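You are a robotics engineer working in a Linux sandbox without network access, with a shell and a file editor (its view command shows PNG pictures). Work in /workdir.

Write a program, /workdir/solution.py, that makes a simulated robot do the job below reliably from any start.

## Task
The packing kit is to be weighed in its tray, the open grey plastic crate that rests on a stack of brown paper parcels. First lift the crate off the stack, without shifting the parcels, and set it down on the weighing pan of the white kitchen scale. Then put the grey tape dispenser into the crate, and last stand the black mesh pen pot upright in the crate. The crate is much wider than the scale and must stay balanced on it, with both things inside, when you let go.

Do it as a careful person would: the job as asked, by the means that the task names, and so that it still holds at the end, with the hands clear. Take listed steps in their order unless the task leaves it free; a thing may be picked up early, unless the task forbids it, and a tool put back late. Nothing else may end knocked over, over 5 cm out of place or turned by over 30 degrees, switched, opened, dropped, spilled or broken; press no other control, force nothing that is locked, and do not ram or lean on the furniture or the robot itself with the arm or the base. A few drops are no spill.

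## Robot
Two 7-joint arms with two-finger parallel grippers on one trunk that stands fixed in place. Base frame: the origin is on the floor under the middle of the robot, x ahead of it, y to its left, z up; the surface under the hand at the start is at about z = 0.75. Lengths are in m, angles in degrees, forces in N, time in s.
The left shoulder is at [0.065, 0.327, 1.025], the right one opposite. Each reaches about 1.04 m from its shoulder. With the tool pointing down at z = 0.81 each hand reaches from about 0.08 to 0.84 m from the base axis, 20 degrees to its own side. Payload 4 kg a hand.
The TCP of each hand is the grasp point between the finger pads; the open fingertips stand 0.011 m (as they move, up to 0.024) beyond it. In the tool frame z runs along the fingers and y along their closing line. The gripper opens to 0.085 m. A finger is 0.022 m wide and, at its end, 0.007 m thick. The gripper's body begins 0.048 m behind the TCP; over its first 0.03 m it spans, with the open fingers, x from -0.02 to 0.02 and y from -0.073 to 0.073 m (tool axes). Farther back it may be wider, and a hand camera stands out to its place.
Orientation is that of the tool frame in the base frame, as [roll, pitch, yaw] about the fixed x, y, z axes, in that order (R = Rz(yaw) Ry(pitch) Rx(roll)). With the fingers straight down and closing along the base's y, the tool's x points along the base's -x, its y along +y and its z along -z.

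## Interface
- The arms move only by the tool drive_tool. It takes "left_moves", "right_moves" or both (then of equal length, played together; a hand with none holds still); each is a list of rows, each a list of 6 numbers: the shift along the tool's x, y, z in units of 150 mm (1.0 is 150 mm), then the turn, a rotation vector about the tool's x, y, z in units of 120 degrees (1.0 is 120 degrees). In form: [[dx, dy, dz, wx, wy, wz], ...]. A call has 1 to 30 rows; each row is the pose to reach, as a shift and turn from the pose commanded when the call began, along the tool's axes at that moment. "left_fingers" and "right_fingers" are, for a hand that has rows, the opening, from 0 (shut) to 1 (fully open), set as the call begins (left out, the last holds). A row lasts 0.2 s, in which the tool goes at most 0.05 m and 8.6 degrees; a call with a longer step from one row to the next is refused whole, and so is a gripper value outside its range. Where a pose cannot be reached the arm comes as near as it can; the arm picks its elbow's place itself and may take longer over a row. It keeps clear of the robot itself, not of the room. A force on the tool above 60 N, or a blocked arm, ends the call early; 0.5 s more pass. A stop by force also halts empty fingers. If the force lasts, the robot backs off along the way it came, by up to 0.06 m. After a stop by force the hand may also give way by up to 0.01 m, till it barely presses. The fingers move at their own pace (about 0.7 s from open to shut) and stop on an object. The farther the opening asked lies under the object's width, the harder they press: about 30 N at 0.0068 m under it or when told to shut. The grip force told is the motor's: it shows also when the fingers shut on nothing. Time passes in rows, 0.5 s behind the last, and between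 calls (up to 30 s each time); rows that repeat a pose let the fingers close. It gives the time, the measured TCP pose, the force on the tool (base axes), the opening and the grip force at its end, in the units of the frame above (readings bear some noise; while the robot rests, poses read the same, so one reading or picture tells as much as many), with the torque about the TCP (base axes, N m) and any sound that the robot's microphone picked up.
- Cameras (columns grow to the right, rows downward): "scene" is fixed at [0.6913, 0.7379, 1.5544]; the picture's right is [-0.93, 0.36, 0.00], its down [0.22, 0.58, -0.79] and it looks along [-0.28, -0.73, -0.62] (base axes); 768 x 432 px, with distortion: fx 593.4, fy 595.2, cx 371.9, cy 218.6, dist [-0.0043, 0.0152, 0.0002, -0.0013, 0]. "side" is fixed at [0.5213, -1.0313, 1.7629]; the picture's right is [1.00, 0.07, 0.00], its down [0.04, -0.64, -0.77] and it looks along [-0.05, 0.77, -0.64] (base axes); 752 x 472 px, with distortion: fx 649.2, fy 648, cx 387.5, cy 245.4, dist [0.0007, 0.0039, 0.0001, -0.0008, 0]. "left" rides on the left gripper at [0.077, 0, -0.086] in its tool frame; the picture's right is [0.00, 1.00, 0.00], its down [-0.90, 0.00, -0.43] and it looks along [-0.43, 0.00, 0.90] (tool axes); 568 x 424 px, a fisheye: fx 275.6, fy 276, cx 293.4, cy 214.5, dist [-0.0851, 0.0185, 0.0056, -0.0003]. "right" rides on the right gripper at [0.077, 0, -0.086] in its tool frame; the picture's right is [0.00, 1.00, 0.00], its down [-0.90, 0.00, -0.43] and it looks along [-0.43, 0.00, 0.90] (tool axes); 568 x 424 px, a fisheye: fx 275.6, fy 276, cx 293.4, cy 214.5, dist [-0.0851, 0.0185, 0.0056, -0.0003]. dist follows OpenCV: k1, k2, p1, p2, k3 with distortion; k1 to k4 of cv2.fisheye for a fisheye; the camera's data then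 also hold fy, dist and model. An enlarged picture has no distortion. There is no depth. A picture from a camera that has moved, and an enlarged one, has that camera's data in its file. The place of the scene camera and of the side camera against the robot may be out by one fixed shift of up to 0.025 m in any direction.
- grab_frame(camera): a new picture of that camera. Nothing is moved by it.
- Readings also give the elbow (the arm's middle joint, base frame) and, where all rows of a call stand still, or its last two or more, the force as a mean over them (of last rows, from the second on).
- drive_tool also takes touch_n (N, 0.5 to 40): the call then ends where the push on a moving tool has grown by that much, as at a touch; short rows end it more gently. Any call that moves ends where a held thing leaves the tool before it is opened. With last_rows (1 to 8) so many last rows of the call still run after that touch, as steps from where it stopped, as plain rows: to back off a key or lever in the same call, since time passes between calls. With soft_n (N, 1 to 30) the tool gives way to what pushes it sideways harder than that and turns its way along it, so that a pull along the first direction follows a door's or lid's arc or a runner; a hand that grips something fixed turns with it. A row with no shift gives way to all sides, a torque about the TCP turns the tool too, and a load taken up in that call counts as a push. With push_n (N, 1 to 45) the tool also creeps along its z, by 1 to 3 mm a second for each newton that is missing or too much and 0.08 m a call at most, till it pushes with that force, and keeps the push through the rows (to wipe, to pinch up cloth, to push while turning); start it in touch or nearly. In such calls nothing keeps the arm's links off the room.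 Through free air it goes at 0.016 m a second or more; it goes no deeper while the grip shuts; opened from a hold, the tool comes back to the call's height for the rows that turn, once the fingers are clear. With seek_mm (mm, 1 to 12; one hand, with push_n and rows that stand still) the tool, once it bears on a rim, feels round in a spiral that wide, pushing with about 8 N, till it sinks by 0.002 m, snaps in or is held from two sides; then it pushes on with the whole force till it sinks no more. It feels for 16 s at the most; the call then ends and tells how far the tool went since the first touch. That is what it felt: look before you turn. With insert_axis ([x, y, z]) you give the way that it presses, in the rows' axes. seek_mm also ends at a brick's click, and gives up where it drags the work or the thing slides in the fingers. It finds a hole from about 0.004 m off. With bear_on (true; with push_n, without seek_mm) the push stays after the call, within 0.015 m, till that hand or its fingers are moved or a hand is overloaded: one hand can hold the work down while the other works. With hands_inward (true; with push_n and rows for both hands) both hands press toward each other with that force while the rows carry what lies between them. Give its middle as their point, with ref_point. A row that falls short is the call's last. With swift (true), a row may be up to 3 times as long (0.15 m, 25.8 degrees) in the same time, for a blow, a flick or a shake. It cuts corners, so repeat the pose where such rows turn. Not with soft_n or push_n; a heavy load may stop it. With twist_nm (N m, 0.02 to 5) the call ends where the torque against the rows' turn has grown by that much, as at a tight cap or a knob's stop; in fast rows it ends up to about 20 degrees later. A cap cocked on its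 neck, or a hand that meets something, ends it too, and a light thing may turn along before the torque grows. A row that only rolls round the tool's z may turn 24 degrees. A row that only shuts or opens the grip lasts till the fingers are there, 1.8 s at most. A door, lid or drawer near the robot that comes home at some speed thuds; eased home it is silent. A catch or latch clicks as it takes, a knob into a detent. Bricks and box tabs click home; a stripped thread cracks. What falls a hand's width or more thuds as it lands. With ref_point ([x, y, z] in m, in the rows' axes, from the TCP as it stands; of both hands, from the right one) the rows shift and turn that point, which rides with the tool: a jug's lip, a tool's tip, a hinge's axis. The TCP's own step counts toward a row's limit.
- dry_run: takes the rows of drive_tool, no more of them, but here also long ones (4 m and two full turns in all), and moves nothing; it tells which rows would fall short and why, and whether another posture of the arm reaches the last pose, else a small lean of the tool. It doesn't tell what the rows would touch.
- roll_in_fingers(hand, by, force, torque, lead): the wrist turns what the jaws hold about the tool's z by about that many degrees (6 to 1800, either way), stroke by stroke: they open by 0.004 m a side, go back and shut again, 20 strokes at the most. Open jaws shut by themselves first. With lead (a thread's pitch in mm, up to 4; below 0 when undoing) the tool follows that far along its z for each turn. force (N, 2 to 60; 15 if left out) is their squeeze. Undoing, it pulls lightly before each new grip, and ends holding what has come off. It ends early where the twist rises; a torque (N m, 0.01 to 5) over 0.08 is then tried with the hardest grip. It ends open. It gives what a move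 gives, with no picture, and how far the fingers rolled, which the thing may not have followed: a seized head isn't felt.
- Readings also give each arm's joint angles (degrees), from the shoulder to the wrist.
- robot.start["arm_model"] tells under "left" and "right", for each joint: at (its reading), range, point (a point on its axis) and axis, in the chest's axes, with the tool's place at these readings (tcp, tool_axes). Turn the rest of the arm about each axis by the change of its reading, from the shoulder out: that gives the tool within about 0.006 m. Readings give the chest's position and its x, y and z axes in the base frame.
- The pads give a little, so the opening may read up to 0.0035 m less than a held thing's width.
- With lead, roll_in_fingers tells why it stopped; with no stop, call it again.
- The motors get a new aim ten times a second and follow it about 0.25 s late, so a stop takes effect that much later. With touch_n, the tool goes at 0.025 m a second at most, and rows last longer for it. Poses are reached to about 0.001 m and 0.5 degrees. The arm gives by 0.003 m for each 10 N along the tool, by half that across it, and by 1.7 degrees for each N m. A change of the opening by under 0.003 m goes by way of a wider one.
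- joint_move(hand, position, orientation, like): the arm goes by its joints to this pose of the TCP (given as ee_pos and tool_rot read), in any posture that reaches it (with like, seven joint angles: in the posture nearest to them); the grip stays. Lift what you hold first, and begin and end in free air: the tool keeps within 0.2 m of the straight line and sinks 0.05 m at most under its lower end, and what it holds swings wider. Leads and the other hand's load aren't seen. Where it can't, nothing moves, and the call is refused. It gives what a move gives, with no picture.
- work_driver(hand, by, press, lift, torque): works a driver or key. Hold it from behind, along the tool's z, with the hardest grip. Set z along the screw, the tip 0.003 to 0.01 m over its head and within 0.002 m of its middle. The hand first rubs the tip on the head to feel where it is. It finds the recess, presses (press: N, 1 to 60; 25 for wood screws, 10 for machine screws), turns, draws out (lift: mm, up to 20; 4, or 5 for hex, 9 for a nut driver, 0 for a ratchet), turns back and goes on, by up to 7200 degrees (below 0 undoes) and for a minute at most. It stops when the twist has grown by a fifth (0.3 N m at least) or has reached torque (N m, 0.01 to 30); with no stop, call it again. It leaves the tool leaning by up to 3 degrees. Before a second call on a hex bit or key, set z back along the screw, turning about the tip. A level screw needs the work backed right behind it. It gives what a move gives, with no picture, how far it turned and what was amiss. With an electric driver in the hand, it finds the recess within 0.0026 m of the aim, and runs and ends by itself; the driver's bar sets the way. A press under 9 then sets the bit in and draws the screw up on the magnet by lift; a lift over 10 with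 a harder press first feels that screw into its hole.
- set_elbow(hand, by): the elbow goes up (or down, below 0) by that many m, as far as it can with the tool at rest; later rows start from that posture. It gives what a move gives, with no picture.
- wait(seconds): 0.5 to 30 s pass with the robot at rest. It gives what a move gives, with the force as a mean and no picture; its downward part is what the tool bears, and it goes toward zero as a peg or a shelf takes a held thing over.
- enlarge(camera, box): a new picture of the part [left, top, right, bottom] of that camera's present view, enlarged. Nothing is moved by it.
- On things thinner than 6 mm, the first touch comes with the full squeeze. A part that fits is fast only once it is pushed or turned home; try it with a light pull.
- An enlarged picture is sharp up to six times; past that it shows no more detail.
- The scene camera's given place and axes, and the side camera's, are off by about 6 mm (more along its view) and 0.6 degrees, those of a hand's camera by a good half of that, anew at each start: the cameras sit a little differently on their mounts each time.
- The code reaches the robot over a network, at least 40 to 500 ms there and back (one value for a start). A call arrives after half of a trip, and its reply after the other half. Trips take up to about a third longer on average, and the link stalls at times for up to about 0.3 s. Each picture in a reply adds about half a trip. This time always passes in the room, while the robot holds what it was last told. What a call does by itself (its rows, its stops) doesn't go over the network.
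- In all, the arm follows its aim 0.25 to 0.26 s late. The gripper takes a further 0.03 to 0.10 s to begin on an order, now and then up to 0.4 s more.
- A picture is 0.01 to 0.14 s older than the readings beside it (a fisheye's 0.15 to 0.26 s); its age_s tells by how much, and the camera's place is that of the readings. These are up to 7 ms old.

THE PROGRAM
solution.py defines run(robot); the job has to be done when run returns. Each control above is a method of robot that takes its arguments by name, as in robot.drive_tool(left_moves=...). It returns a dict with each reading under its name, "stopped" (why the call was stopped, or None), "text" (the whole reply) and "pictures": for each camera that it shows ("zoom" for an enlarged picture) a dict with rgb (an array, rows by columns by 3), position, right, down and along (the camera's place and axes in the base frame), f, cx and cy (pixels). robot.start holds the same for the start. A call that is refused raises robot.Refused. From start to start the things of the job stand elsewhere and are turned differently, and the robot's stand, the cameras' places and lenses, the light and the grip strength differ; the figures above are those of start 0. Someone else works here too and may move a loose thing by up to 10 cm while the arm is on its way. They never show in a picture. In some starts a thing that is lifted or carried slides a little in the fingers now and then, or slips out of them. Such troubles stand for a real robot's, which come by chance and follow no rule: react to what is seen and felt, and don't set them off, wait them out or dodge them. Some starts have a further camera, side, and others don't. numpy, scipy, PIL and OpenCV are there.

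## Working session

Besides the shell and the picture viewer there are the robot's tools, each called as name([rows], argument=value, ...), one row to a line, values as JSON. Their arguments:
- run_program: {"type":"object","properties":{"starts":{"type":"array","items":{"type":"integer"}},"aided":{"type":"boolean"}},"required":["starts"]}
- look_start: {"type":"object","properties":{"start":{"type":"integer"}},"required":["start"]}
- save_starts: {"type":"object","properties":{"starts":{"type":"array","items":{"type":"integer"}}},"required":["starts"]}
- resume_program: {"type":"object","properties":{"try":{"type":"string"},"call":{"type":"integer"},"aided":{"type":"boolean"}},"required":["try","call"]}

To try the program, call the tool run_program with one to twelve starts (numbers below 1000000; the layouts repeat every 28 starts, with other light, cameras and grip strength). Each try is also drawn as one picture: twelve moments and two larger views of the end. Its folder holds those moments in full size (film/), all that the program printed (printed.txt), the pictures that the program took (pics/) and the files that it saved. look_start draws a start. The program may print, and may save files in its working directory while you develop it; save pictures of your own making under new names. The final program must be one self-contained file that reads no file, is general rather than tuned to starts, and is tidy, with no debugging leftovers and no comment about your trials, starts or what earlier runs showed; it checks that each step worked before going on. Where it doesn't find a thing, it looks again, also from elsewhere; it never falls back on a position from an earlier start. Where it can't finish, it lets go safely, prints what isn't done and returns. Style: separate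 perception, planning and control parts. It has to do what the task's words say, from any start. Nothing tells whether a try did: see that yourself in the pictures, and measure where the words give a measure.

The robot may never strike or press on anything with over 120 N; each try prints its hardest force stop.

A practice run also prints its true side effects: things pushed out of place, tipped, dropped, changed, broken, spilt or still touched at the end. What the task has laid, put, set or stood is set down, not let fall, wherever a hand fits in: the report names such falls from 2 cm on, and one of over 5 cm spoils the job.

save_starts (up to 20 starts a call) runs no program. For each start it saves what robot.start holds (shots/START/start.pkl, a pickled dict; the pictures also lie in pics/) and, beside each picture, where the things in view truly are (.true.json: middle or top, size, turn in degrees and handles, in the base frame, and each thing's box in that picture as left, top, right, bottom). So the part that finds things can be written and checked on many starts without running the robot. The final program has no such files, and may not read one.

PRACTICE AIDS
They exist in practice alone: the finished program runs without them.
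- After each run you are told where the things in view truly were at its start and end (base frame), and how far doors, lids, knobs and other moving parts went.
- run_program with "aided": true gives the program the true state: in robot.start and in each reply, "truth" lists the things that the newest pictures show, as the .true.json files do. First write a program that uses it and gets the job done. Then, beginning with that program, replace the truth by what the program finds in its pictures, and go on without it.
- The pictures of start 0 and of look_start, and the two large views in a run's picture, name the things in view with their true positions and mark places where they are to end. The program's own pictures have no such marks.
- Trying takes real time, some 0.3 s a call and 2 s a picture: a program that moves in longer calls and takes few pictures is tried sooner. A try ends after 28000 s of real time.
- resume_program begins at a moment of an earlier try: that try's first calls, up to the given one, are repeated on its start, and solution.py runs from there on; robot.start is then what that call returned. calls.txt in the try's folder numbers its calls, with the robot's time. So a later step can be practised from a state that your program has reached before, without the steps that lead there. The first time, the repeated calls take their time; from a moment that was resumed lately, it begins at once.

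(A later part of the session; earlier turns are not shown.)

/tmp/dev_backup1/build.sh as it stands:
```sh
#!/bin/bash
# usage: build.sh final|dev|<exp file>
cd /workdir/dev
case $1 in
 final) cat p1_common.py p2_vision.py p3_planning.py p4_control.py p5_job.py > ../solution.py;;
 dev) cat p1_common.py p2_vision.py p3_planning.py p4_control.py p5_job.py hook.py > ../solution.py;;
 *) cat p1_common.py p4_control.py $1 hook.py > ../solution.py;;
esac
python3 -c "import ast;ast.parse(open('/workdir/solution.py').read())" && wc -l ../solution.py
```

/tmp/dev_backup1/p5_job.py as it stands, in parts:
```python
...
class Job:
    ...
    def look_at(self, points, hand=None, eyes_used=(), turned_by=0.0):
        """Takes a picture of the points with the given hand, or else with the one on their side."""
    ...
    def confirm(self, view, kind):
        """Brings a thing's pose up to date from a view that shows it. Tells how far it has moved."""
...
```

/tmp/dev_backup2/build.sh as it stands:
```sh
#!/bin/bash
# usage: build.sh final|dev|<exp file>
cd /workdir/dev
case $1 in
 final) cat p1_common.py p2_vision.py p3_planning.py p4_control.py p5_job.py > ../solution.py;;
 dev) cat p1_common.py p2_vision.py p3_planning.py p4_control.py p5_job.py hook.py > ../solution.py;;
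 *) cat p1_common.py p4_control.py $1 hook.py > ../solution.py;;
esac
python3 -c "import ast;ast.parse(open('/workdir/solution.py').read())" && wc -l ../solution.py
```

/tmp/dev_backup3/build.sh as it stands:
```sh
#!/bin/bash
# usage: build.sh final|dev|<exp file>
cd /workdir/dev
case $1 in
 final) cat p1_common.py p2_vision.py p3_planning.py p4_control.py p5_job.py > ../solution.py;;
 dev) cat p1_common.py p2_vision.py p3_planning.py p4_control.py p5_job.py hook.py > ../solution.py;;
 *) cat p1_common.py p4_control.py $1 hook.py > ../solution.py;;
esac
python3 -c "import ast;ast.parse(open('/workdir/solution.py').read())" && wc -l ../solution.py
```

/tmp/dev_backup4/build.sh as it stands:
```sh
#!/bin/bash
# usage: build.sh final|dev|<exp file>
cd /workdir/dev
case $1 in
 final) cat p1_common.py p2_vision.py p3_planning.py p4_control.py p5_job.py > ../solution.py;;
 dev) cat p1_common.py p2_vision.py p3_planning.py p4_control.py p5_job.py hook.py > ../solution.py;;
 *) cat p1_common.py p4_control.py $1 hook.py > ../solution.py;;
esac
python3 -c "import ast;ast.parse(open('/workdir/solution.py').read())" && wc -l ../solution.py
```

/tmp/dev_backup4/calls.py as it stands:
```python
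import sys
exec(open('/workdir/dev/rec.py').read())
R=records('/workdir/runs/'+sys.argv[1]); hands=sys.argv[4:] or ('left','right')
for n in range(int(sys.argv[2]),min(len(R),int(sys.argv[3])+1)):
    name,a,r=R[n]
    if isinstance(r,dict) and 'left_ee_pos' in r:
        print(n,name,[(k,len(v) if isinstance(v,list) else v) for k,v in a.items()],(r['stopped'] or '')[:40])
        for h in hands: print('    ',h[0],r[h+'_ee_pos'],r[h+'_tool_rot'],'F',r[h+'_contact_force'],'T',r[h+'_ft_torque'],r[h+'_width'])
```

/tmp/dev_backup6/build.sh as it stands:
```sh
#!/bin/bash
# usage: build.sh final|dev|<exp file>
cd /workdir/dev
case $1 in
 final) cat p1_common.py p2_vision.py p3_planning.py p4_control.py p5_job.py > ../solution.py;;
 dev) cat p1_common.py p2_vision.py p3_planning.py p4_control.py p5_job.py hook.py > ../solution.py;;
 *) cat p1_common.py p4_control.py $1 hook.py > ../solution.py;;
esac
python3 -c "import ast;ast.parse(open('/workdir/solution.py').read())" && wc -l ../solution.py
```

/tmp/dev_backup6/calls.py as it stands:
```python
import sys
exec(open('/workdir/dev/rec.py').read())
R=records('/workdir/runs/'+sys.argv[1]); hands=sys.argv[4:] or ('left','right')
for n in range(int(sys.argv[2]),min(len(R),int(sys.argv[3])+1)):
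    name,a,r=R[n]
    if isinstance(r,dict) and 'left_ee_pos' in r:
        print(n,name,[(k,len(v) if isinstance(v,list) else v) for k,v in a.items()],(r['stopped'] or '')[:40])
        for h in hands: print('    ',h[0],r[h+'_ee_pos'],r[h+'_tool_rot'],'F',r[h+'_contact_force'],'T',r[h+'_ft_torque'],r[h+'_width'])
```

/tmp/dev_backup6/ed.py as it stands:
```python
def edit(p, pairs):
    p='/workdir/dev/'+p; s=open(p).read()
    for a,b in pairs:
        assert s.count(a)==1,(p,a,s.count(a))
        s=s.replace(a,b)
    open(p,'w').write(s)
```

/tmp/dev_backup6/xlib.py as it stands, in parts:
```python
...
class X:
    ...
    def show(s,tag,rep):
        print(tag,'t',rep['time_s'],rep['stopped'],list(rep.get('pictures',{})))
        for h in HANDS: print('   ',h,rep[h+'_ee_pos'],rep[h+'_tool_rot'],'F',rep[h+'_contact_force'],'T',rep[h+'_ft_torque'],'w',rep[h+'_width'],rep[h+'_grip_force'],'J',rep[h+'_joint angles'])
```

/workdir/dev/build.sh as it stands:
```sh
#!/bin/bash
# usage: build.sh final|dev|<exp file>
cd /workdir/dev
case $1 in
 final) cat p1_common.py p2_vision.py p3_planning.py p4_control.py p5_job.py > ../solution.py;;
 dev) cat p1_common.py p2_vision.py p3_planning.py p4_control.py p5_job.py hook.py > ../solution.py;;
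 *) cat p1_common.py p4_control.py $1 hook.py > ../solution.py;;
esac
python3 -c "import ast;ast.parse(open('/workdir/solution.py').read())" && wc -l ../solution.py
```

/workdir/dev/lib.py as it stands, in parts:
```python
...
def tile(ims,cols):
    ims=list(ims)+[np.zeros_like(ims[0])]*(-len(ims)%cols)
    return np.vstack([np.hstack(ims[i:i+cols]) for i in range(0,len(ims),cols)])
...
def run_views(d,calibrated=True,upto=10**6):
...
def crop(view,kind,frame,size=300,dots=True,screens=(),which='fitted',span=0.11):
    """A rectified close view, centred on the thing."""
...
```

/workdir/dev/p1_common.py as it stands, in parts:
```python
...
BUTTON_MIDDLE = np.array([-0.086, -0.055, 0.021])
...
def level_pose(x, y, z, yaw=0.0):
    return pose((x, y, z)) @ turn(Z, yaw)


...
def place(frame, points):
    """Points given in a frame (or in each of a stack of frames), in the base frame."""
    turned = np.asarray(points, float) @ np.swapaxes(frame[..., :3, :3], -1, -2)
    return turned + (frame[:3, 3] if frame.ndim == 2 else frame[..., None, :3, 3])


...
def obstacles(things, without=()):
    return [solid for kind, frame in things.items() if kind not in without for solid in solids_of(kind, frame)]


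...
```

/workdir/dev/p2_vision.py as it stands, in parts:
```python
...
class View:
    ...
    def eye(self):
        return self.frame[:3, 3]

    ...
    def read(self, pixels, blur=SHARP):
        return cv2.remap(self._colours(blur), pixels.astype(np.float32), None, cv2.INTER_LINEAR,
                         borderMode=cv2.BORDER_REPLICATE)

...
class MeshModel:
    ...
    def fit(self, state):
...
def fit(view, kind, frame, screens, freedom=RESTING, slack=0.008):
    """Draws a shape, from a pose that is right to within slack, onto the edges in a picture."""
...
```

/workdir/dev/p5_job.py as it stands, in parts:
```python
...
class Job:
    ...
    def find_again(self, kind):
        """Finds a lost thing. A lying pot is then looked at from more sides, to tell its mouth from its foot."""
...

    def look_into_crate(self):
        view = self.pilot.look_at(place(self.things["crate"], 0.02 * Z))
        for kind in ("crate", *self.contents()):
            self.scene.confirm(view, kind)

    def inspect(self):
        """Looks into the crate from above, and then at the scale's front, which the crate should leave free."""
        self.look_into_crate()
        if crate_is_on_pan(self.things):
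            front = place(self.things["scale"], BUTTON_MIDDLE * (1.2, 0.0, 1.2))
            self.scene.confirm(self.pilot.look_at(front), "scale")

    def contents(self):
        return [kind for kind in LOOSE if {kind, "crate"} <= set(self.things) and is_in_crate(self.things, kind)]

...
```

run_program(starts=[116,118,120,121,122,123,124,125,126,127], aided=true)

```text
start 116: the program ran to its end; ended at 341 s after 126 calls; force stops 0; side effects: none; picture: runs/034_start116/film.png
truly, at the start (base frame, m): delivery crate middle [0.46, 0.3, 0.92], turned -90.0 degrees; kitchen scale pan top [0.508, -0.1, 0.768], turned -90.0 degrees; tape dispenser middle [0.389, -0.372, 0.786], turned 14.0 degrees; crate top [0.46, 0.3, 0.872], turned -90.0 degrees; pen pot middle [0.673, 0.058, 0.799], turned -135.0 degrees; wrapped pack of box blanks middle [0.46, 0.3, 0.832], turned -90.0 degrees; wrapped pack of box blanks middle [0.46, 0.3, 0.777], turned -90.0 degrees; kitchen scale tare button middle [0.404, -0.155, 0.769], slid to -0.0 (shut 0.0, open 0.002); kitchen scale middle [0.49, -0.1, 0.759], turned -90.0 degrees; desk fan vanes middle [0.843, -0.09, 1.015], turned to -0.0 degrees (shut 0.0, open 180.0)
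truly, at the end (base frame, m): delivery crate middle [0.56, -0.1, 0.828], turned -80.0 degrees; kitchen scale pan top [0.508, -0.1, 0.768], turned -90.0 degrees; tape dispenser middle [0.534, -0.135, 0.816], turned 15.0 degrees; crate top [0.56, -0.1, 0.78], turned -80.0 degrees; pen pot middle [0.513, -0.037, 0.829], turned -130.0 degrees; wrapped pack of box blanks middle [0.46, 0.3, 0.832], turned -90.0 degrees
truly, parts that move: kitchen scale tare button slides from 0 (shut) to 2 (open) mm: -0 at the start, -0 to -0 on the way, -0 at the end; desk fan vanes turns from 0 (shut) to 180 (open) degrees: -0 at the start, -0 to -0 on the way, -0 at the end; desk fan speed dial turns from 0 (shut) to 120 (open) degrees: 0 at the start, 0 to 0 on the way, 0 at the end; top green box blank tuck flap turns from 90 (shut) to 0 (open) degrees: -0.1 at the start, -0.1 to -0.1 on the way, -0.1 at the end; green box blank tuck flap turns from 90 (shut) to 0 (open) degrees: 0 at the start, 0 to 0 on the way, 0 at the end; top green box blank left dust flap turns from 90 (shut) to 0 (open) degrees: 0 at the start, 0 to 0 on the way, 0 at the end; top green box blank left back hook flap turns from 90 (shut) to 0 (open) degrees: -0 at the start, -0 to -0 on the way, -0 at the end; green box blank left back hook flap turns from 90 (shut) to 0 (open) degrees: -0 at the start, -0 to -0 on the way, -0 at the end
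The pot is set aside first.
Setback: a finger met something on its way to the pot.
The pot is set aside first.
Setback: the pot has moved.
The pot is set aside first.
Done: the kit stands in its crate on the scale.

start 118: the program ran to its end; ended at 414 s after 121 calls; force stops 0; side effects: none; picture: runs/034_start118/film.png
truly, at the start (base frame, m): delivery crate middle [0.41, 0.3, 0.92], turned -90.0 degrees; kitchen scale pan top [0.458, -0.1, 0.768], turned -90.0 degrees; tape dispenser middle [0.397, -0.419, 0.786], turned -42.0 degrees; crate top [0.41, 0.3, 0.872], turned -90.0 degrees; pen pot middle [0.622, 0.171, 0.799], turned -18.0 degrees; wrapped pack of box blanks middle [0.41, 0.3, 0.832], turned -90.0 degrees; wrapped pack of box blanks middle [0.41, 0.3, 0.777], turned -90.0 degrees; kitchen scale middle [0.44, -0.1, 0.759], turned -90.0 degrees; top green box blank tuck flap middle [0.598, 0.363, 0.758], turned to -0.1 degrees (shut 90.0, open 0.0); green box blank tuck flap middle [0.595, 0.369, 0.754], turned to 0.0 degrees (shut 90.0, open 0.0); desk fan vanes middle [0.793, -0.09, 1.015], turned to -0.0 degrees (shut 0.0, open 180.0); kitchen scale tare button middle [0.354, -0.155, 0.769], slid to -0.0 (shut 0.0, open 0.002); green box blank tuck flap middle [0.602, 0.396, 0.752], turned to 0.0 degrees (shut 90.0, open 0.0); top green box blank lid middle [0.668, 0.364, 0.758], turned to 0.0 degrees (shut 90.0, open 0.0); top green box blank left dust flap middle [0.67, 0.275, 0.758], turned to 0.0 degrees (shut 90.0, open 0.0); top green box blank right dust flap middle [0.667, 0.453, 0.758], turned to -0.0 degrees (shut 90.0, open 0.0)
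truly, at the end (base frame, m): delivery crate middle [0.511, -0.101, 0.828], turned -81.0 degrees; kitchen scale pan top [0.458, -0.1, 0.768], turned -90.0 degrees; tape dispenser middle [0.47, -0.136, 0.816], turned -45.0 degrees; crate top [0.511, -0.101, 0.78], turned -81.0 degrees; pen pot middle [0.486, -0.014, 0.829], turned -12.0 degrees; wrapped pack of box blanks middle [0.41, 0.3, 0.832], turned -90.0 degrees; ink pad middle [0.549, -0.505, 0.757], turned -90.0 degrees; marker pen middle [0.58, -0.62, 0.759], turned -2.0 degrees; sponge middle [0.58, -0.72, 0.766]
truly, parts that move: top green box blank tuck flap turns from 90 (shut) to 0 (open) degrees: -0.1 at the start, -0.1 to -0.1 on the way, -0.1 at the end; green box blank tuck flap turns from 90 (shut) to 0 (open) degrees: 0 at the start, 0 to 0 on the way, 0 at the end; desk fan vanes turns from 0 (shut) to 180 (open) degrees: -0 at the start, -0 to -0 on the way, -0 at the end; kitchen scale tare button slides from 0 (shut) to 2 (open) mm: -0 at the start, -0 to -0 on the way, -0 at the end; green box blank tuck flap turns from 90 (shut) to 0 (open) degrees: 0 at the start, 0 to 0 on the way, 0 at the end; top green box blank lid turns from 90 (shut) to 0 (open) degrees: 0 at the start, 0 to 0 on the way, 0 at the end; top green box blank left dust flap turns from 90 (shut) to 0 (open) degrees: 0 at the start, 0 to 0 on the way, 0 at the end; top green box blank right dust flap turns from 90 (shut) to 0 (open) degrees: -0 at the start, -0 to -0 on the way, -0 at the end
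The crate has slipped from the right hand, which takes hold again.
Setback: the held thing slipped out of the fingers.
Done: the kit stands in its crate on the scale.

start 120: the program ran to its end; ended at 258 s after 94 calls; force stops 0; side effects: none; picture: runs/034_start120/film.png
truly, at the start (base frame, m): delivery crate middle [0.51, 0.35, 0.92], turned -90.0 degrees; kitchen scale pan top [0.558, -0.05, 0.768], turned -90.0 degrees; tape dispenser middle [0.394, -0.461, 0.786], turned -147.0 degrees; crate top [0.51, 0.35, 0.872], turned -90.0 degrees; pen pot middle [0.791, 0.207, 0.799], turned -165.0 degrees; wrapped pack of box blanks middle [0.51, 0.35, 0.832], turned -90.0 degrees; wrapped pack of box blanks middle [0.51, 0.35, 0.777], turned -90.0 degrees; kitchen scale tare button middle [0.454, -0.105, 0.769], slid to -0.0 (shut 0.0, open 0.002)
truly, at the end (base frame, m): delivery crate middle [0.611, -0.052, 0.828], turned -81.0 degrees; kitchen scale pan top [0.558, -0.05, 0.768], turned -90.0 degrees; tape dispenser middle [0.569, -0.088, 0.816], turned -105.0 degrees; crate top [0.611, -0.052, 0.78], turned -81.0 degrees; pen pot middle [0.521, 0.038, 0.829], turned 138.0 degrees; wrapped pack of box blanks middle [0.51, 0.35, 0.832], turned -90.0 degrees
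truly, parts that move: kitchen scale tare button slides from 0 (shut) to 2 (open) mm: -0 at the start, -0 to -0 on the way, -0 at the end; desk fan vanes turns from 0 (shut) to 180 (open) degrees: -0 at the start, -0 to -0 on the way, -0 at the end; top green box blank tuck flap turns from 90 (shut) to 0 (open) degrees: -0.1 at the start, -0.1 to -0.1 on the way, -0.1 at the end; top green box blank left dust flap turns from 90 (shut) to 0 (open) degrees: 0 at the start, 0 to 0 on the way, 0 at the end; top green box blank lid turns from 90 (shut) to 0 (open) degrees: 0 at the start, 0 to 0 on the way, 0 at the end; top green box blank right dust flap turns from 90 (shut) to 0 (open) degrees: -0 at the start, -0 to -0 on the way, -0 at the end; green box blank right dust flap turns from 90 (shut) to 0 (open) degrees: -0 at the start, -0 to -0 on the way, -0 at the end; green box blank right dust flap turns from 90 (shut) to 0 (open) degrees: -0 at the start, -0 to -0 on the way, -0 at the end
Done: the kit stands in its crate on the scale.

start 121: the program ran to its end; ended at 336 s after 147 calls; force stops 0; side effects: none; picture: runs/034_start121/film.png
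truly, at the start (base frame, m): delivery crate middle [0.46, 0.3, 0.92], turned -90.0 degrees; kitchen scale pan top [0.508, -0.1, 0.768], turned -90.0 degrees; tape dispenser middle [0.41, -0.52, 0.786], turned -98.0 degrees; crate top [0.46, 0.3, 0.872], turned -90.0 degrees; pen pot middle [0.685, 0.053, 0.799], turned -145.0 degrees; wrapped pack of box blanks middle [0.46, 0.3, 0.832], turned -90.0 degrees; kitchen scale tare button middle [0.404, -0.155, 0.769], slid to -0.0 (shut 0.0, open 0.002); kitchen scale middle [0.49, -0.1, 0.759], turned -90.0 degrees; wrapped pack of box blanks middle [0.46, 0.3, 0.777], turned -90.0 degrees; desk fan vanes middle [0.843, -0.09, 1.015], turned to -0.0 degrees (shut 0.0, open 180.0); order card middle [0.6, -0.35, 0.75], turned -88.0 degrees
truly, at the end (base frame, m): delivery crate middle [0.562, -0.101, 0.828], turned -80.0 degrees; kitchen scale pan top [0.508, -0.1, 0.768], turned -90.0 degrees; tape dispenser middle [0.522, -0.136, 0.816], turned -90.0 degrees; crate top [0.562, -0.101, 0.78], turned -80.0 degrees; pen pot middle [0.531, -0.007, 0.829], turned 154.0 degrees; wrapped pack of box blanks middle [0.46, 0.3, 0.832], turned -90.0 degrees
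truly, parts that move: kitchen scale tare button slides from 0 (shut) to 2 (open) mm: -0 at the start, -0 to -0 on the way, -0 at the end; desk fan vanes turns from 0 (shut) to 180 (open) degrees: -0 at the start, -0 to -0 on the way, -0 at the end; desk fan speed dial turns from 0 (shut) to 120 (open) degrees: 0 at the start, 0 to 0 on the way, 0 at the end; top green box blank tuck flap turns from 90 (shut) to 0 (open) degrees: -0.1 at the start, -0.1 to -0.1 on the way, -0.1 at the end; green box blank tuck flap turns from 90 (shut) to 0 (open) degrees: 0 at the start, 0 to 0 on the way, 0 at the end; top green box blank left dust flap turns from 90 (shut) to 0 (open) degrees: 0 at the start, 0 to 0 on the way, 0 at the end; top green box blank left back hook flap turns from 90 (shut) to 0 (open) degrees: -0 at the start, -0 to -0 on the way, -0 at the end; green box blank left back hook flap turns from 90 (shut) to 0 (open) degrees: -0 at the start, -0 to -0 on the way, -0 at the end
The pot is set aside first.
Setback: the pot has moved.
The pot is set aside first.
Setback: the held thing slipped out of the fingers.
Done: the kit stands in its crate on the scale.

start 122: the program ran to its end; ended at 321 s after 164 calls; force stops 0; side effects: none; picture: runs/034_start122/film.png
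truly, at the start (base frame, m): delivery crate middle [0.41, 0.3, 0.92], turned -90.0 degrees; kitchen scale pan top [0.458, -0.1, 0.768], turned -90.0 degrees; tape dispenser middle [0.33, -0.362, 0.786], turned -71.0 degrees; crate top [0.41, 0.3, 0.872], turned -90.0 degrees; pen pot middle [0.773, 0.137, 0.799], turned 123.0 degrees; wrapped pack of box blanks middle [0.41, 0.3, 0.832], turned -90.0 degrees; wrapped pack of box blanks middle [0.41, 0.3, 0.777], turned -90.0 degrees; kitchen scale middle [0.44, -0.1, 0.759], turned -90.0 degrees; top green box blank tuck flap middle [0.598, 0.363, 0.758], turned to -0.1 degrees (shut 90.0, open 0.0); desk fan vanes middle [0.793, -0.09, 1.015], turned to -0.0 degrees (shut 0.0, open 180.0); green box blank tuck flap middle [0.601, 0.376, 0.756], turned to -0.0 degrees (shut 90.0, open 0.0); green box blank tuck flap middle [0.602, 0.396, 0.752], turned to 0.0 degrees (shut 90.0, open 0.0); kitchen scale tare button middle [0.354, -0.155, 0.769], slid to -0.0 (shut 0.0, open 0.002); top green box blank lid middle [0.668, 0.364, 0.758], turned to 0.0 degrees (shut 90.0, open 0.0); green box blank lid middle [0.671, 0.375, 0.756], turned to 0.0 degrees (shut 90.0, open 0.0); green box blank lid middle [0.672, 0.392, 0.752], turned to 0.0 degrees (shut 90.0, open 0.0)
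truly, at the end (base frame, m): delivery crate middle [0.507, -0.1, 0.828], turned -80.0 degrees; kitchen scale pan top [0.458, -0.1, 0.768], turned -90.0 degrees; tape dispenser middle [0.465, -0.135, 0.816], turned -75.0 degrees; crate top [0.507, -0.1, 0.78], turned -80.0 degrees; pen pot middle [0.488, 0.0, 0.829], turned 120.0 degrees; ink pad middle [0.549, -0.505, 0.757], turned -90.0 degrees; wrapped pack of box blanks middle [0.41, 0.3, 0.832], turned -90.0 degrees; marker pen middle [0.58, -0.62, 0.759], turned -2.0 degrees; sponge middle [0.58, -0.72, 0.766]
truly, parts that move: top green box blank tuck flap turns from 90 (shut) to 0 (open) degrees: -0.1 at the start, -0.1 to -0.1 on the way, -0.1 at the end; desk fan vanes turns from 0 (shut) to 180 (open) degrees: -0 at the start, -0 to -0 on the way, -0 at the end; green box blank tuck flap turns from 90 (shut) to 0 (open) degrees: -0 at the start, -0 to -0 on the way, -0 at the end; green box blank tuck flap turns from 90 (shut) to 0 (open) degrees: 0 at the start, 0 to 0 on the way, 0 at the end; kitchen scale tare button slides from 0 (shut) to 2 (open) mm: -0 at the start, -0 to -0 on the way, -0 at the end; top green box blank lid turns from 90 (shut) to 0 (open) degrees: 0 at the start, 0 to 0 on the way, 0 at the end; green box blank lid turns from 90 (shut) to 0 (open) degrees: 0 at the start, 0 to 0 on the way, 0 at the end; green box blank lid turns from 90 (shut) to 0 (open) degrees: 0 at the start, 0 to 0 on the way, 0 at the end
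Setback: the pot isn't seen where it was.
Setback: the pot isn't seen where it was.
Setback: the pot isn't seen where it was.
Done: the kit stands in its crate on the scale.

start 123: the program ran to its end; ended at 279 s after 110 calls; force stops 0; side effects: none; picture: runs/034_start123/film.png
truly, at the start (base frame, m): delivery crate middle [0.46, 0.25, 0.92], turned -90.0 degrees; kitchen scale pan top [0.508, -0.15, 0.768], turned -90.0 degrees; tape dispenser middle [0.383, -0.604, 0.786], turned 62.0 degrees; crate top [0.46, 0.25, 0.872], turned -90.0 degrees; pen pot middle [0.669, 0.034, 0.799], turned -171.0 degrees; kitchen scale tare button middle [0.404, -0.205, 0.769], slid to -0.0 (shut 0.0, open 0.002); wrapped pack of box blanks middle [0.46, 0.25, 0.832], turned -90.0 degrees; kitchen scale middle [0.49, -0.15, 0.759], turned -90.0 degrees; wrapped pack of box blanks middle [0.46, 0.25, 0.777], turned -90.0 degrees; desk fan vanes middle [0.843, -0.14, 1.015], turned to -0.0 degrees (shut 0.0, open 180.0)
truly, at the end (base frame, m): delivery crate middle [0.561, -0.15, 0.828], turned -80.0 degrees; kitchen scale pan top [0.508, -0.15, 0.768], turned -90.0 degrees; tape dispenser middle [0.522, -0.19, 0.816], turned 75.0 degrees; crate top [0.561, -0.15, 0.78], turned -80.0 degrees; pen pot middle [0.544, -0.048, 0.829], turned -168.0 degrees; ink pad middle [0.599, -0.555, 0.757], turned -90.0 degrees
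truly, parts that move: kitchen scale tare button slides from 0 (shut) to 2 (open) mm: -0 at the start, -0 to -0 on the way, -0 at the end; desk fan vanes turns from 0 (shut) to 180 (open) degrees: -0 at the start, -0 to -0 on the way, -0 at the end; desk fan speed dial turns from 0 (shut) to 120 (open) degrees: 0 at the start, 0 to 0 on the way, 0 at the end; top green box blank tuck flap turns from 90 (shut) to 0 (open) degrees: -0.1 at the start, -0.1 to -0.1 on the way, -0.1 at the end; green box blank tuck flap turns from 90 (shut) to 0 (open) degrees: 0 at the start, 0 to 0 on the way, 0 at the end; top green box blank left dust flap turns from 90 (shut) to 0 (open) degrees: 0 at the start, 0 to 0 on the way, 0 at the end; top green box blank left back hook flap turns from 90 (shut) to 0 (open) degrees: -0 at the start, -0 to -0 on the way, -0 at the end; green box blank left back hook flap turns from 90 (shut) to 0 (open) degrees: -0 at the start, -0 to -0 on the way, -0 at the end
The pot is set aside first.
Done: the kit stands in its crate on the scale.

start 124: the program ran to its end; ended at 241 s after 89 calls; force stops 0; side effects: none; picture: runs/034_start124/film.png
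truly, at the start (base frame, m): delivery crate middle [0.46, 0.3, 0.92], turned -90.0 degrees; kitchen scale pan top [0.508, -0.1, 0.768], turned -90.0 degrees; tape dispenser middle [0.406, -0.569, 0.786], turned -40.0 degrees; crate top [0.46, 0.3, 0.872], turned -90.0 degrees; pen pot middle [0.825, 0.159, 0.799], turned 75.0 degrees; kitchen scale tare button middle [0.404, -0.155, 0.769], slid to -0.0 (shut 0.0, open 0.002); kitchen scale middle [0.49, -0.1, 0.759], turned -90.0 degrees; wrapped pack of box blanks middle [0.46, 0.3, 0.832], turned -90.0 degrees; desk fan vanes middle [0.843, -0.09, 1.015], turned to -0.0 degrees (shut 0.0, open 180.0); order card middle [0.6, -0.35, 0.75], turned -88.0 degrees
truly, at the end (base frame, m): delivery crate middle [0.562, -0.104, 0.828], turned -80.0 degrees; kitchen scale pan top [0.508, -0.1, 0.768], turned -90.0 degrees; tape dispenser middle [0.521, -0.141, 0.816], turned -45.0 degrees; crate top [0.562, -0.104, 0.78], turned -80.0 degrees; pen pot middle [0.555, -0.019, 0.829], turned 98.0 degrees; wrapped pack of box blanks middle [0.46, 0.3, 0.832], turned -90.0 degrees
truly, parts that move: kitchen scale tare button slides from 0 (shut) to 2 (open) mm: -0 at the start, -0 to -0 on the way, -0 at the end; desk fan vanes turns from 0 (shut) to 180 (open) degrees: -0 at the start, -0 to -0 on the way, -0 at the end; desk fan speed dial turns from 0 (shut) to 120 (open) degrees: 0 at the start, 0 to 0 on the way, 0 at the end; green box blank tuck flap turns from 90 (shut) to 0 (open) degrees: 0 at the start, 0 to 0 on the way, 0 at the end; green box blank tuck flap turns from 90 (shut) to 0 (open) degrees: -0 at the start, -0 to -0 on the way, -0 at the end; top green box blank tuck flap turns from 90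 (shut) to 0 (open) degrees: -0.1 at the start, -0.1 to -0.1 on the way, -0.1 at the end; green box blank right dust flap turns from 90 (shut) to 0 (open) degrees: -0 at the start, -0 to -0 on the way, -0 at the end; top green box blank right dust flap turns from 90 (shut) to 0 (open) degrees: -0 at the start, -0 to -0 on the way, -0 at the end
Done: the kit stands in its crate on the scale.

start 125: the program ran to its end; ended at 268 s after 103 calls; force stops 0; side effects: none; picture: runs/034_start125/film.png
truly, at the start (base frame, m): delivery crate middle [0.51, 0.25, 0.92], turned -90.0 degrees; kitchen scale pan top [0.558, -0.15, 0.768], turned -90.0 degrees; tape dispenser middle [0.477, -0.59, 0.786], turned -94.0 degrees; crate top [0.51, 0.25, 0.872], turned -90.0 degrees; pen pot middle [0.794, 0.124, 0.799], turned 162.0 degrees; wrapped pack of box blanks middle [0.51, 0.25, 0.832], turned -90.0 degrees; wrapped pack of box blanks middle [0.51, 0.25, 0.777], turned -90.0 degrees; kitchen scale tare button middle [0.454, -0.205, 0.769], slid to -0.0 (shut 0.0, open 0.002); kitchen scale middle [0.54, -0.15, 0.759], turned -90.0 degrees
truly, at the end (base frame, m): delivery crate middle [0.61, -0.149, 0.828], turned -80.0 degrees; kitchen scale pan top [0.558, -0.15, 0.768], turned -90.0 degrees; tape dispenser middle [0.571, -0.183, 0.816], turned -90.0 degrees; crate top [0.61, -0.149, 0.78], turned -80.0 degrees; pen pot middle [0.58, -0.05, 0.829], turned 164.0 degrees
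truly, parts that move: kitchen scale tare button slides from 0 (shut) to 2 (open) mm: -0 at the start, -0 to -0 on the way, -0 at the end; desk fan vanes turns from 0 (shut) to 180 (open) degrees: -0 at the start, -0 to -0 on the way, -0 at the end; top green box blank tuck flap turns from 90 (shut) to 0 (open) degrees: -0.1 at the start, -0.1 to -0.1 on the way, -0.1 at the end; green box blank tuck flap turns from 90 (shut) to 0 (open) degrees: 0 at the start, 0 to 0 on the way, 0 at the end; green box blank tuck flap turns from 90 (shut) to 0 (open) degrees: -0 at the start, -0 to -0 on the way, -0 at the end; green box blank tuck flap turns from 90 (shut) to 0 (open) degrees: 0 at the start, 0 to 0 on the way, 0 at the end; top green box blank left dust flap turns from 90 (shut) to 0 (open) degrees: 0 at the start, 0 to 0 on the way, 0 at the end; top green box blank lid turns from 90 (shut) to 0 (open) degrees: 0 at the start, 0 to 0 on the way, 0 at the end
Done: the kit stands in its crate on the scale.

start 126: the program ran to its end; ended at 358 s after 127 calls; force stops 0; side effects: none; picture: runs/034_start126/film.png
truly, at the start (base frame, m): delivery crate middle [0.46, 0.3, 0.92], turned -90.0 degrees; kitchen scale pan top [0.508, -0.1, 0.768], turned -90.0 degrees; tape dispenser middle [0.43, -0.588, 0.786], turned 107.0 degrees; crate top [0.46, 0.3, 0.872], turned -90.0 degrees; pen pot middle [0.746, 0.126, 0.799], turned -13.0 degrees; wrapped pack of box blanks middle [0.46, 0.3, 0.832], turned -90.0 degrees; kitchen scale tare button middle [0.404, -0.155, 0.769], slid to -0.0 (shut 0.0, open 0.002); wrapped pack of box blanks middle [0.46, 0.3, 0.777], turned -90.0 degrees; kitchen scale middle [0.49, -0.1, 0.759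], turned -90.0 degrees
truly, at the end (base frame, m): delivery crate middle [0.562, -0.101, 0.828], turned -79.0 degrees; kitchen scale pan top [0.508, -0.1, 0.768], turned -90.0 degrees; tape dispenser middle [0.524, -0.142, 0.816], turned 135.0 degrees; crate top [0.562, -0.101, 0.78], turned -79.0 degrees; pen pot middle [0.534, -0.007, 0.829], turned 62.0 degrees; wrapped pack of box blanks middle [0.46, 0.3, 0.832], turned -90.0 degrees
truly, parts that move: kitchen scale tare button slides from 0 (shut) to 2 (open) mm: -0 at the start, -0 to -0 on the way, -0 at the end; desk fan vanes turns from 0 (shut) to 180 (open) degrees: -0 at the start, -0 to -0 on the way, -0 at the end; desk fan speed dial turns from 0 (shut) to 120 (open) degrees: 0 at the start, 0 to 0 on the way, 0 at the end; top green box blank tuck flap turns from 90 (shut) to 0 (open) degrees: -0.1 at the start, -0.1 to -0.1 on the way, -0.1 at the end; green box blank tuck flap turns from 90 (shut) to 0 (open) degrees: 0 at the start, 0 to 0 on the way, 0 at the end; top green box blank right dust flap turns from 90 (shut) to 0 (open) degrees: -0 at the start, -0 to -0 on the way, -0 at the end; green box blank right dust flap turns from 90 (shut) to 0 (open) degrees: -0 at the start, -0 to -0 on the way, -0 at the end; green box blank right dust flap turns from 90 (shut) to 0 (open) degrees: -0 at the start, -0 to -0 on the way, -0 at the end
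Setback: the held thing slipped out of the fingers.
Done: the kit stands in its crate on the scale.

start 127: the program ran to its end; ended at 327 s after 110 calls; force stops 0; side effects: none; picture: runs/034_start127/film.png
truly, at the start (base frame, m): delivery crate middle [0.46, 0.3, 0.92], turned -90.0 degrees; kitchen scale pan top [0.508, -0.1, 0.768], turned -90.0 degrees; tape dispenser middle [0.374, -0.541, 0.786], turned -13.0 degrees; crate top [0.46, 0.3, 0.872], turned -90.0 degrees; pen pot middle [0.703, 0.098, 0.799], turned -163.0 degrees; wrapped pack of box blanks middle [0.46, 0.3, 0.832], turned -90.0 degrees; wrapped pack of box blanks middle [0.46, 0.3, 0.777], turned -90.0 degrees; kitchen scale tare button middle [0.404, -0.155, 0.769], slid to -0.0 (shut 0.0, open 0.002); kitchen scale middle [0.49, -0.1, 0.759], turned -90.0 degrees
truly, at the end (base frame, m): delivery crate middle [0.562, -0.101, 0.828], turned -80.0 degrees; kitchen scale pan top [0.508, -0.1, 0.768], turned -90.0 degrees; tape dispenser middle [0.534, -0.133, 0.816], turned -15.0 degrees; crate top [0.562, -0.101, 0.78], turned -80.0 degrees; pen pot middle [0.532, -0.021, 0.829], turned -102.0 degrees; wrapped pack of box blanks middle [0.46, 0.3, 0.832], turned -90.0 degrees
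truly, parts that move: kitchen scale tare button slides from 0 (shut) to 2 (open) mm: -0 at the start, -0 to -0 on the way, -0 at the end; desk fan vanes turns from 0 (shut) to 180 (open) degrees: -0 at the start, -0 to -0 on the way, -0 at the end; desk fan speed dial turns from 0 (shut) to 120 (open) degrees: 0 at the start, 0 to 0 on the way, 0 at the end; top green box blank tuck flap turns from 90 (shut) to 0 (open) degrees: -0.1 at the start, -0.1 to -0.1 on the way, -0.1 at the end; top green box blank left dust flap turns from 90 (shut) to 0 (open) degrees: 0 at the start, 0 to 0 on the way, 0 at the end; top green box blank left back hook flap turns from 90 (shut) to 0 (open) degrees: -0 at the start, -0 to -0 on the way, -0 at the end; green box blank left back hook flap turns from 90 (shut) to 0 (open) degrees: -0 at the start, -0 to -0 on the way, -0 at the end; green box blank left back hook flap turns from 90 (shut) to 0 (open) degrees: -0 at the start, -0 to -0 on the way, -0 at the end
The pot is set aside first.
Done: the kit stands in its crate on the scale.
```

```bash
cd /workdir/dev; ./build.sh final; cp ../solution.py /tmp/final_v2.py; grep -nE "pot" ../runs/034_start122/log.txt | cut -c1-170 | head -70; sed -n 26,60p ../runs/034_start116/log.txt | cut -c1-170
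```

```text
2225 ../solution.py
4:[  0    0.0]    TRUE pen pot [0.773, 0.137, 0.799] 123.0 0
8:[  1   17.7]   spot crate -> True 2.2s
10:[  1   17.7]   spot scale -> True 1.3s
16:[  7   30.6]   spot stack -> True 
21:[  7   30.6]   spot fan -> True 1.4s
23:[  7   30.6]   spot dispenser -> True 15.7s
24:[  7   30.6]  find pot
25:[  7   30.6]   spot pot -> True 4.7s
26:[  7   30.6] THINGS {'crate': '(0.4103,0.3010,0.8600 y-0.3 t0.0)', 'scale': '(0.4373,-0.1002,0.7500 y-0.1 t0.0)', 'stack': '(0.4074,0.3003,0.7500 y0.2 t0.0)', 'fan': '
30:[  7   30.6]  is_in_the_way pot (0.5093,-0.0983,0.7680 y9.0 t0.0) -> False 
84:[ 50  125.0]  THINGS {'crate': '(0.5058,-0.0992,0.7680 y9.5 t0.0)', 'scale': '(0.4373,-0.1002,0.7500 y-0.1 t0.0)', 'stack': '(0.4074,0.3003,0.7500 y0.2 t0.0)', 'fan': 
109:[ 70  173.6] pack pot
110:[ 70  173.6]  transfer pot
112:[ 73  184.1]   take pot
114:[ 76  191.4]     track <view left 76> pot -> <pot (0.7735,0.1376,0.7500 y-4.1 t0.0) 0.79/0.33> 
115:[ 76  191.4]     recognise <view left 76> pot (0.7721,0.1361,0.7500 y0.2 t0.0) 0.1300 -> <pot (0.7736,0.1377,0.7500 y-0.0 t0.0) 0.79/0.33> 
116:[ 76  191.4]    confirm <view left 76> pot -> None 
117:[ 76  191.4]    grip pot
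119:[ 79  197.4]     is_still_there <view left 79> pot -> True 
127:[ 89  227.1]       TRUE pen pot [0.488, 0.0, 0.829] 120.0 0
128:[ 89  227.1]    track <view left 89> pot -> <pot (0.4889,0.0005,0.7800 y-4.3 t0.0) 0.65/0.27> 
129:[ 89  227.1]    recognise <view left 89> pot (0.4886,0.0044,0.7800 y0.0 t0.0) 0.1300 -> <pot (0.4889,0.0005,0.7800 y-0.3 t0.0) 0.65/0.26> 
130:[ 89  227.1]   confirm <view left 89> pot -> None 
142:[ 95  240.5]    track <view right 95> pot -> None 
143:[ 95  240.5]    recognise <view right 95> pot (0.4889,0.0005,0.7800 y-4.3 t0.0) 0.1300 -> None 
144:[ 95  240.5]   confirm <view right 95> pot RAISED Setback("the pot isn't seen where it was")
145:[ 95  240.5]  look_into_crate  RAISED Setback("the pot isn't seen where it was")
146:[ 95  240.5] inspect  RAISED Setback("the pot isn't seen where it was")
147:[ 95  240.5] find pot
148:[ 95  240.5]  spot pot -> False 
152:[110  256.2]  spot pot -> True 2.0s
164:[115  270.4]    track <view right 115> pot -> None 
165:[115  270.4]    recognise <view right 115> pot (0.4880,-0.0000,0.7800 y-0.2 t0.0) 0.1300 -> None 
166:[115  270.4]   confirm <view right 115> pot RAISED Setback("the pot isn't seen where it was")
167:[115  270.4]  look_into_crate  RAISED Setback("the pot isn't seen where it was")
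168:[115  270.4] inspect  RAISED Setback("the pot isn't seen where it was")
169:[115  270.4] find pot
170:[115  270.4]  spot pot -> False 
174:[127  276.8]  spot pot -> True 1.3s
186:[130  282.4]    track <view right 130> pot -> None 
187:[130  282.4]    recognise <view right 130> pot (0.4861,-0.0007,0.7800 y-0.4 t0.0) 0.1300 -> None 
188:[130  282.4]   confirm <view right 130> pot RAISED Setback("the pot isn't seen where it was")
189:[130  282.4]  look_into_crate  RAISED Setback("the pot isn't seen where it was")
190:[130  282.4] inspect  RAISED Setback("the pot isn't seen where it was")
194:[132  291.3] find pot
195:[132  291.3]  spot pot -> False 
199:[144  297.0]  spot pot -> False 1.3s
203:[156  302.6]  spot pot -> True 1.7s
215:[159  309.3]    track <view right 159> pot -> <pot (0.4876,-0.0008,0.7800 y-3.4 t0.0) 0.46/0.23> 
216:[159  309.3]    recognise <view right 159> pot (0.4862,-0.0006,0.7800 y0.5 t0.0) 0.1300 -> None 
217:[159  309.3]   confirm <view right 159> pot -> None 
224:[162  315.0] THINGS {'crate': '(0.5042,-0.1003,0.7680 y9.5 t0.0)', 'scale': '(0.4373,-0.1002,0.7500 y-0.1 t0.0)', 'stack': '(0.4074,0.3003,0.7500 y0.2 t0.0)', 'fan': 
[  6   14.3] move_crate 
[  6   14.3]  plan_berth  -> (0.5622,-0.0989,0.7680 y10.0 t0.0) 
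[  6   14.3]  is_in_the_way dispenser (0.5622,-0.0989,0.7680 y10.0 t0.0) -> False 
[  6   14.3]  is_in_the_way pot (0.5622,-0.0989,0.7680 y10.0 t0.0) -> True 
[  6   14.3]  set_aside pot (0.5622,-0.0989,0.7680 y10.0 t0.0)
[  6   14.3]   look_at 
[  6   14.3]    rest right
[ 10   48.3]    look left
[ 11   48.3]    track <view left 11> pot -> <pot (0.6729,0.0581,0.7500 y0.4 t0.0) 0.74/0.37> 
[ 11   48.3]    recognise <view left 11> pot (0.6739,0.0583,0.7500 y0.2 t0.0) 0.1300 -> <pot (0.6729,0.0581,0.7500 y0.4 t0.0) 0.73/0.37> 
[ 11   48.3]   confirm <view left 11> pot -> None 
[ 11   48.3]   transfer pot
[ 11   48.3]    rest right
[ 12   48.3]    take pot
[ 14   62.6]     look left
[ 15   62.6]      track <view left 15> pot -> <pot (0.6740,0.0582,0.7500 y-3.1 t0.0) 0.80/0.37> 
[ 15   62.6]      recognise <view left 15> pot (0.6729,0.0581,0.7500 y0.4 t0.0) 0.1300 -> <pot (0.6739,0.0581,0.7500 y0.8 t0.0) 0.78/0.36> 
[ 15   62.6]     confirm <view left 15> pot -> None 
[ 15   62.6]     grip pot
[ 17   68.2]      ! stopped in row 12 (left hand): the force on the tool changed by as much as was asked; the  []
[ 18   70.2]     grip  RAISED Setback('a finger met something on its way to the pot')
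[ 18   70.2]    take  RAISED Setback('a finger met something on its way to the pot')
[ 18   70.2]   transfer  RAISED Setback('a finger met something on its way to the pot')
[ 18   70.2]  set_aside  RAISED Setback('a finger met something on its way to the pot')
[ 18   70.2] move_crate  RAISED Setback('a finger met something on its way to the pot')
[ 18   70.2] move_crate 
[ 18   70.2]  plan_berth  -> (0.5622,-0.0989,0.7680 y10.0 t0.0) 
[ 18   70.2]  is_in_the_way dispenser (0.5622,-0.0989,0.7680 y10.0 t0.0) -> False 
[ 18   70.2]  is_in_the_way pot (0.5622,-0.0989,0.7680 y10.0 t0.0) -> True 
[ 18   70.2]  set_aside pot (0.5622,-0.0989,0.7680 y10.0 t0.0)
[ 18   70.2]   look_at 
[ 18   70.2]    rest right
[ 21   78.2]    look left
[ 22   78.2]        TRUE pen pot [0.693, 0.009, 0.799] -137.0 0
[ 22   78.2]    track <view left 22> pot -> None 
```

```bash
cd /workdir/dev; python3 calls.py 034_start116 14 19 left | cut -c1-200; cat > /tmp/v.py <<'E'
import sys; sys.path.insert(0,'/workdir/dev')
from lib import *
ims=[]
V={v.call:v for v in run_views('034_start122')}
pot=level_pose(0.488,0,0.78)
for c in (89,95,115,159):
    v=V[c]; scr=obstacles(v.known,without=('pot',)); s=fit(v,'pot',pot,scr); print(c,s.score,s.seen,v.eye.round(2))
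    ims+=[crop(v,'pot',pot,300,False,span=0.08)]
for c in (89,95,115,159):
    v=V[c]; scr=obstacles(v.known,without=('pot',)); ims+=[crop(v,'pot',pot,300,True,scr,span=0.08)]
cv2.imwrite('/tmp/a.png',np.vstack([tile(ims,4),cv2.resize(np.hstack([V[95].picture['rgb'][...,::-1],V[159].picture['rgb'][...,::-1]]),(1200,448))]))
E
python3 /tmp/v.py
```

```text
14 drive_tool [('left_moves', 22)] 
     l [0.6316, 0.0191, 0.9085] [180.0, 29.9, -179.9] F [-1.1, -0.3, -1.4] T [0.01, -0.01, -0.02] 0.0401
16 drive_tool [('left_moves', 4)] 
     l [0.6318, 0.0229, 0.9099] [179.9, 29.9, 177.1] F [-0.7, -0.3, 0.6] T [0.05, -0.03, -0.02] 0.0401
17 drive_tool [('left_moves', 18), ('touch_n', 5.0)] stopped in row 12 (left hand): the force
     l [0.6543, 0.0212, 0.873] [180.0, 29.9, 177.1] F [-0.1, -0.1, 1.4] T [-0.02, -0.02, -0.02] 0.0405
18 drive_tool [('left_moves', 6)] 
     l [0.6318, 0.0234, 0.9086] [180.0, 30.1, 177.0] F [0.3, 0.7, -0.3] T [-0.01, 0.03, -0.01] 0.0399
89 0.6504732012875316 0.2650076005245499 [0.45 0.   1.05]
95 0.40755529631329 0.203777648156645 [ 0.51 -0.01  1.2 ]
115 0.4064790140198716 0.2032395070099358 [ 0.5  -0.02  1.2 ]
159 0.43943558913604314 0.21971779456802157 [ 0.5  -0.02  1.2 ]
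```

View /tmp/a.png

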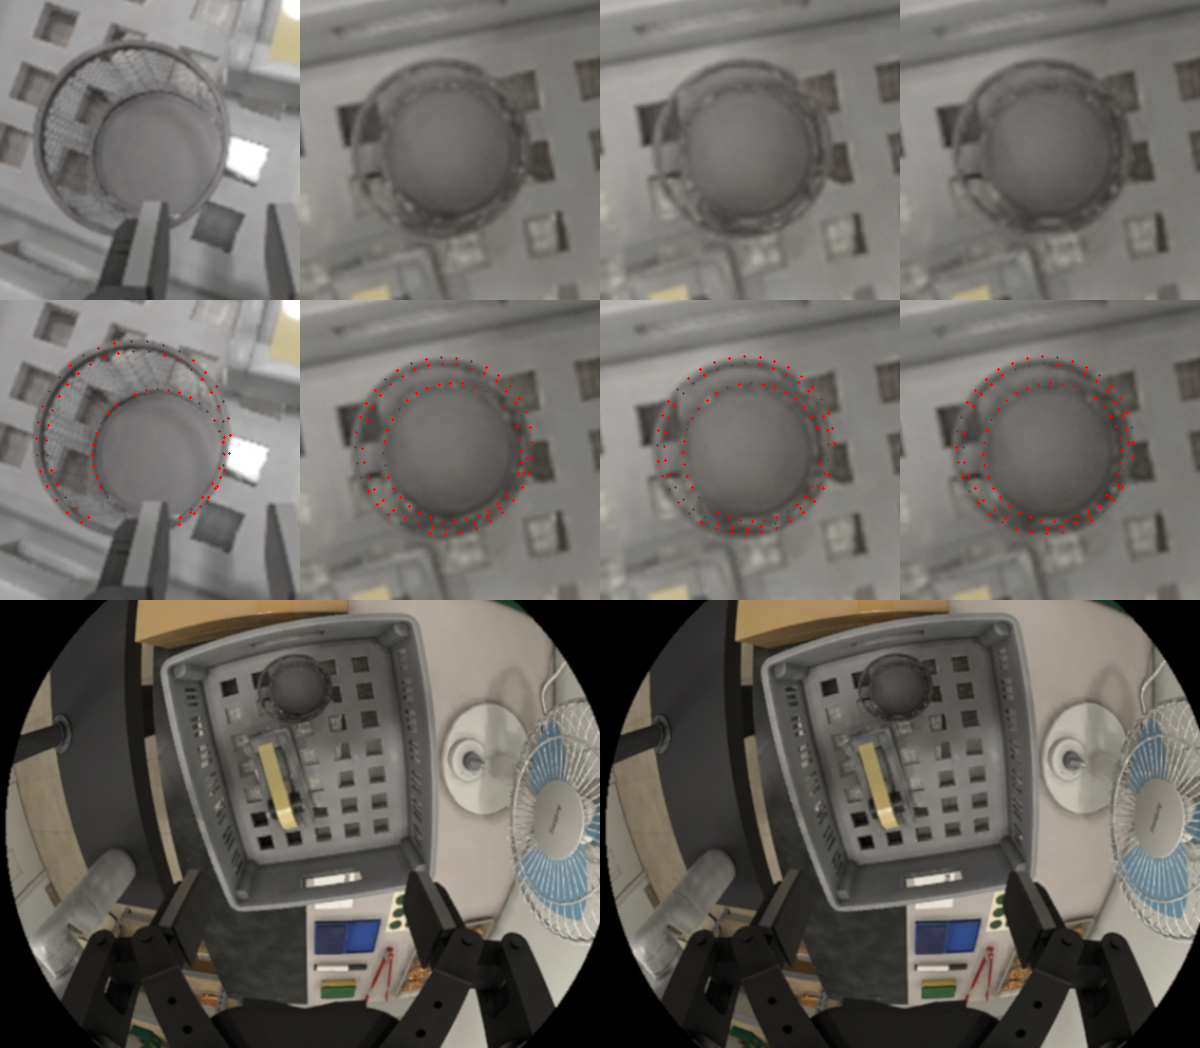

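```bash
cd /workdir/dev; cat > /tmp/e.py <<'E'
exec(open('ed.py').read())
edit('p5_job.py',[
('''    def look_into_crate(self):
        view = self.pilot.look_at(place(self.things["crate"], 0.02 * Z))
        for kind in ("crate", *self.contents()):
            self.scene.confirm(view, kind)
''','''    def review(self, point, kinds):
        """Brings things up to date from a look at a point, and searches for those that it doesn't show."""
        view = self.pilot.look_at(point)
        for kind in kinds:
            with suppress(Setback):
                self.scene.confirm(view, kind)
            if kind in self.scene.lost:
                self.find_again(kind)

    def look_into_crate(self):
        self.review(place(self.things["crate"], 0.02 * Z), ["crate", *self.contents()])
'''),
('''            front = place(self.things["scale"], BUTTON_MIDDLE * (1.2, 0.0, 1.2))
            self.scene.confirm(self.pilot.look_at(front), "scale")
''','''            self.review(place(self.things["scale"], BUTTON_MIDDLE * (1.2, 0.0, 1.2)), ["scale"])
'''),
])
E
python3 /tmp/e.py; grep -h "track.*scale ->" ../runs/03[34]*/log.txt | sed -E 's/.*\) ([0-9.]+\/[0-9.]+)>.*/\1/' | sort | awk '{printf "%s ",$0}'; ./build.sh dev
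```

```text
0.68/0.20 0.87/0.87 0.89/0.89 0.89/0.89 0.89/0.89 0.90/0.90 0.90/0.90 0.91/0.91 0.91/0.91 0.91/0.91 0.92/0.92 0.92/0.92 0.92/0.92 0.92/0.92 0.93/0.93 0.93/0.93 0.93/0.93 0.94/0.94 0.94/0.94 0.95/0.95 0.95/0.95 0.95/0.95 0.95/0.95 0.95/0.95 0.95/0.95 0.95/0.95 0.96/0.38 0.96/0.38 0.96/0.39 0.96/0.96 0.96/0.96 0.96/0.96 0.97/0.39 0.97/0.39 0.97/0.40 0.97/0.40 0.97/0.40 0.97/0.40 0.97/0.40 0.97/0.40 0.97/0.97 0.97/0.97 0.98/0.39 0.98/0.39 0.98/0.39 0.98/0.39 0.98/0.39 0.98/0.39 0.98/0.40 0.98/0.40 0.98/0.40 0.98/0.40 0.98/0.40 0.98/0.40 0.98/0.40 0.98/0.40 0.98/0.40 0.98/0.40 0.98/0.40 0.98/0.98 0.98/0.98 0.98/0.98 0.98/0.98 0.99/0.39 0.99/0.40 0.99/0.40 0.99/0.40 2299 ../solution.py
```

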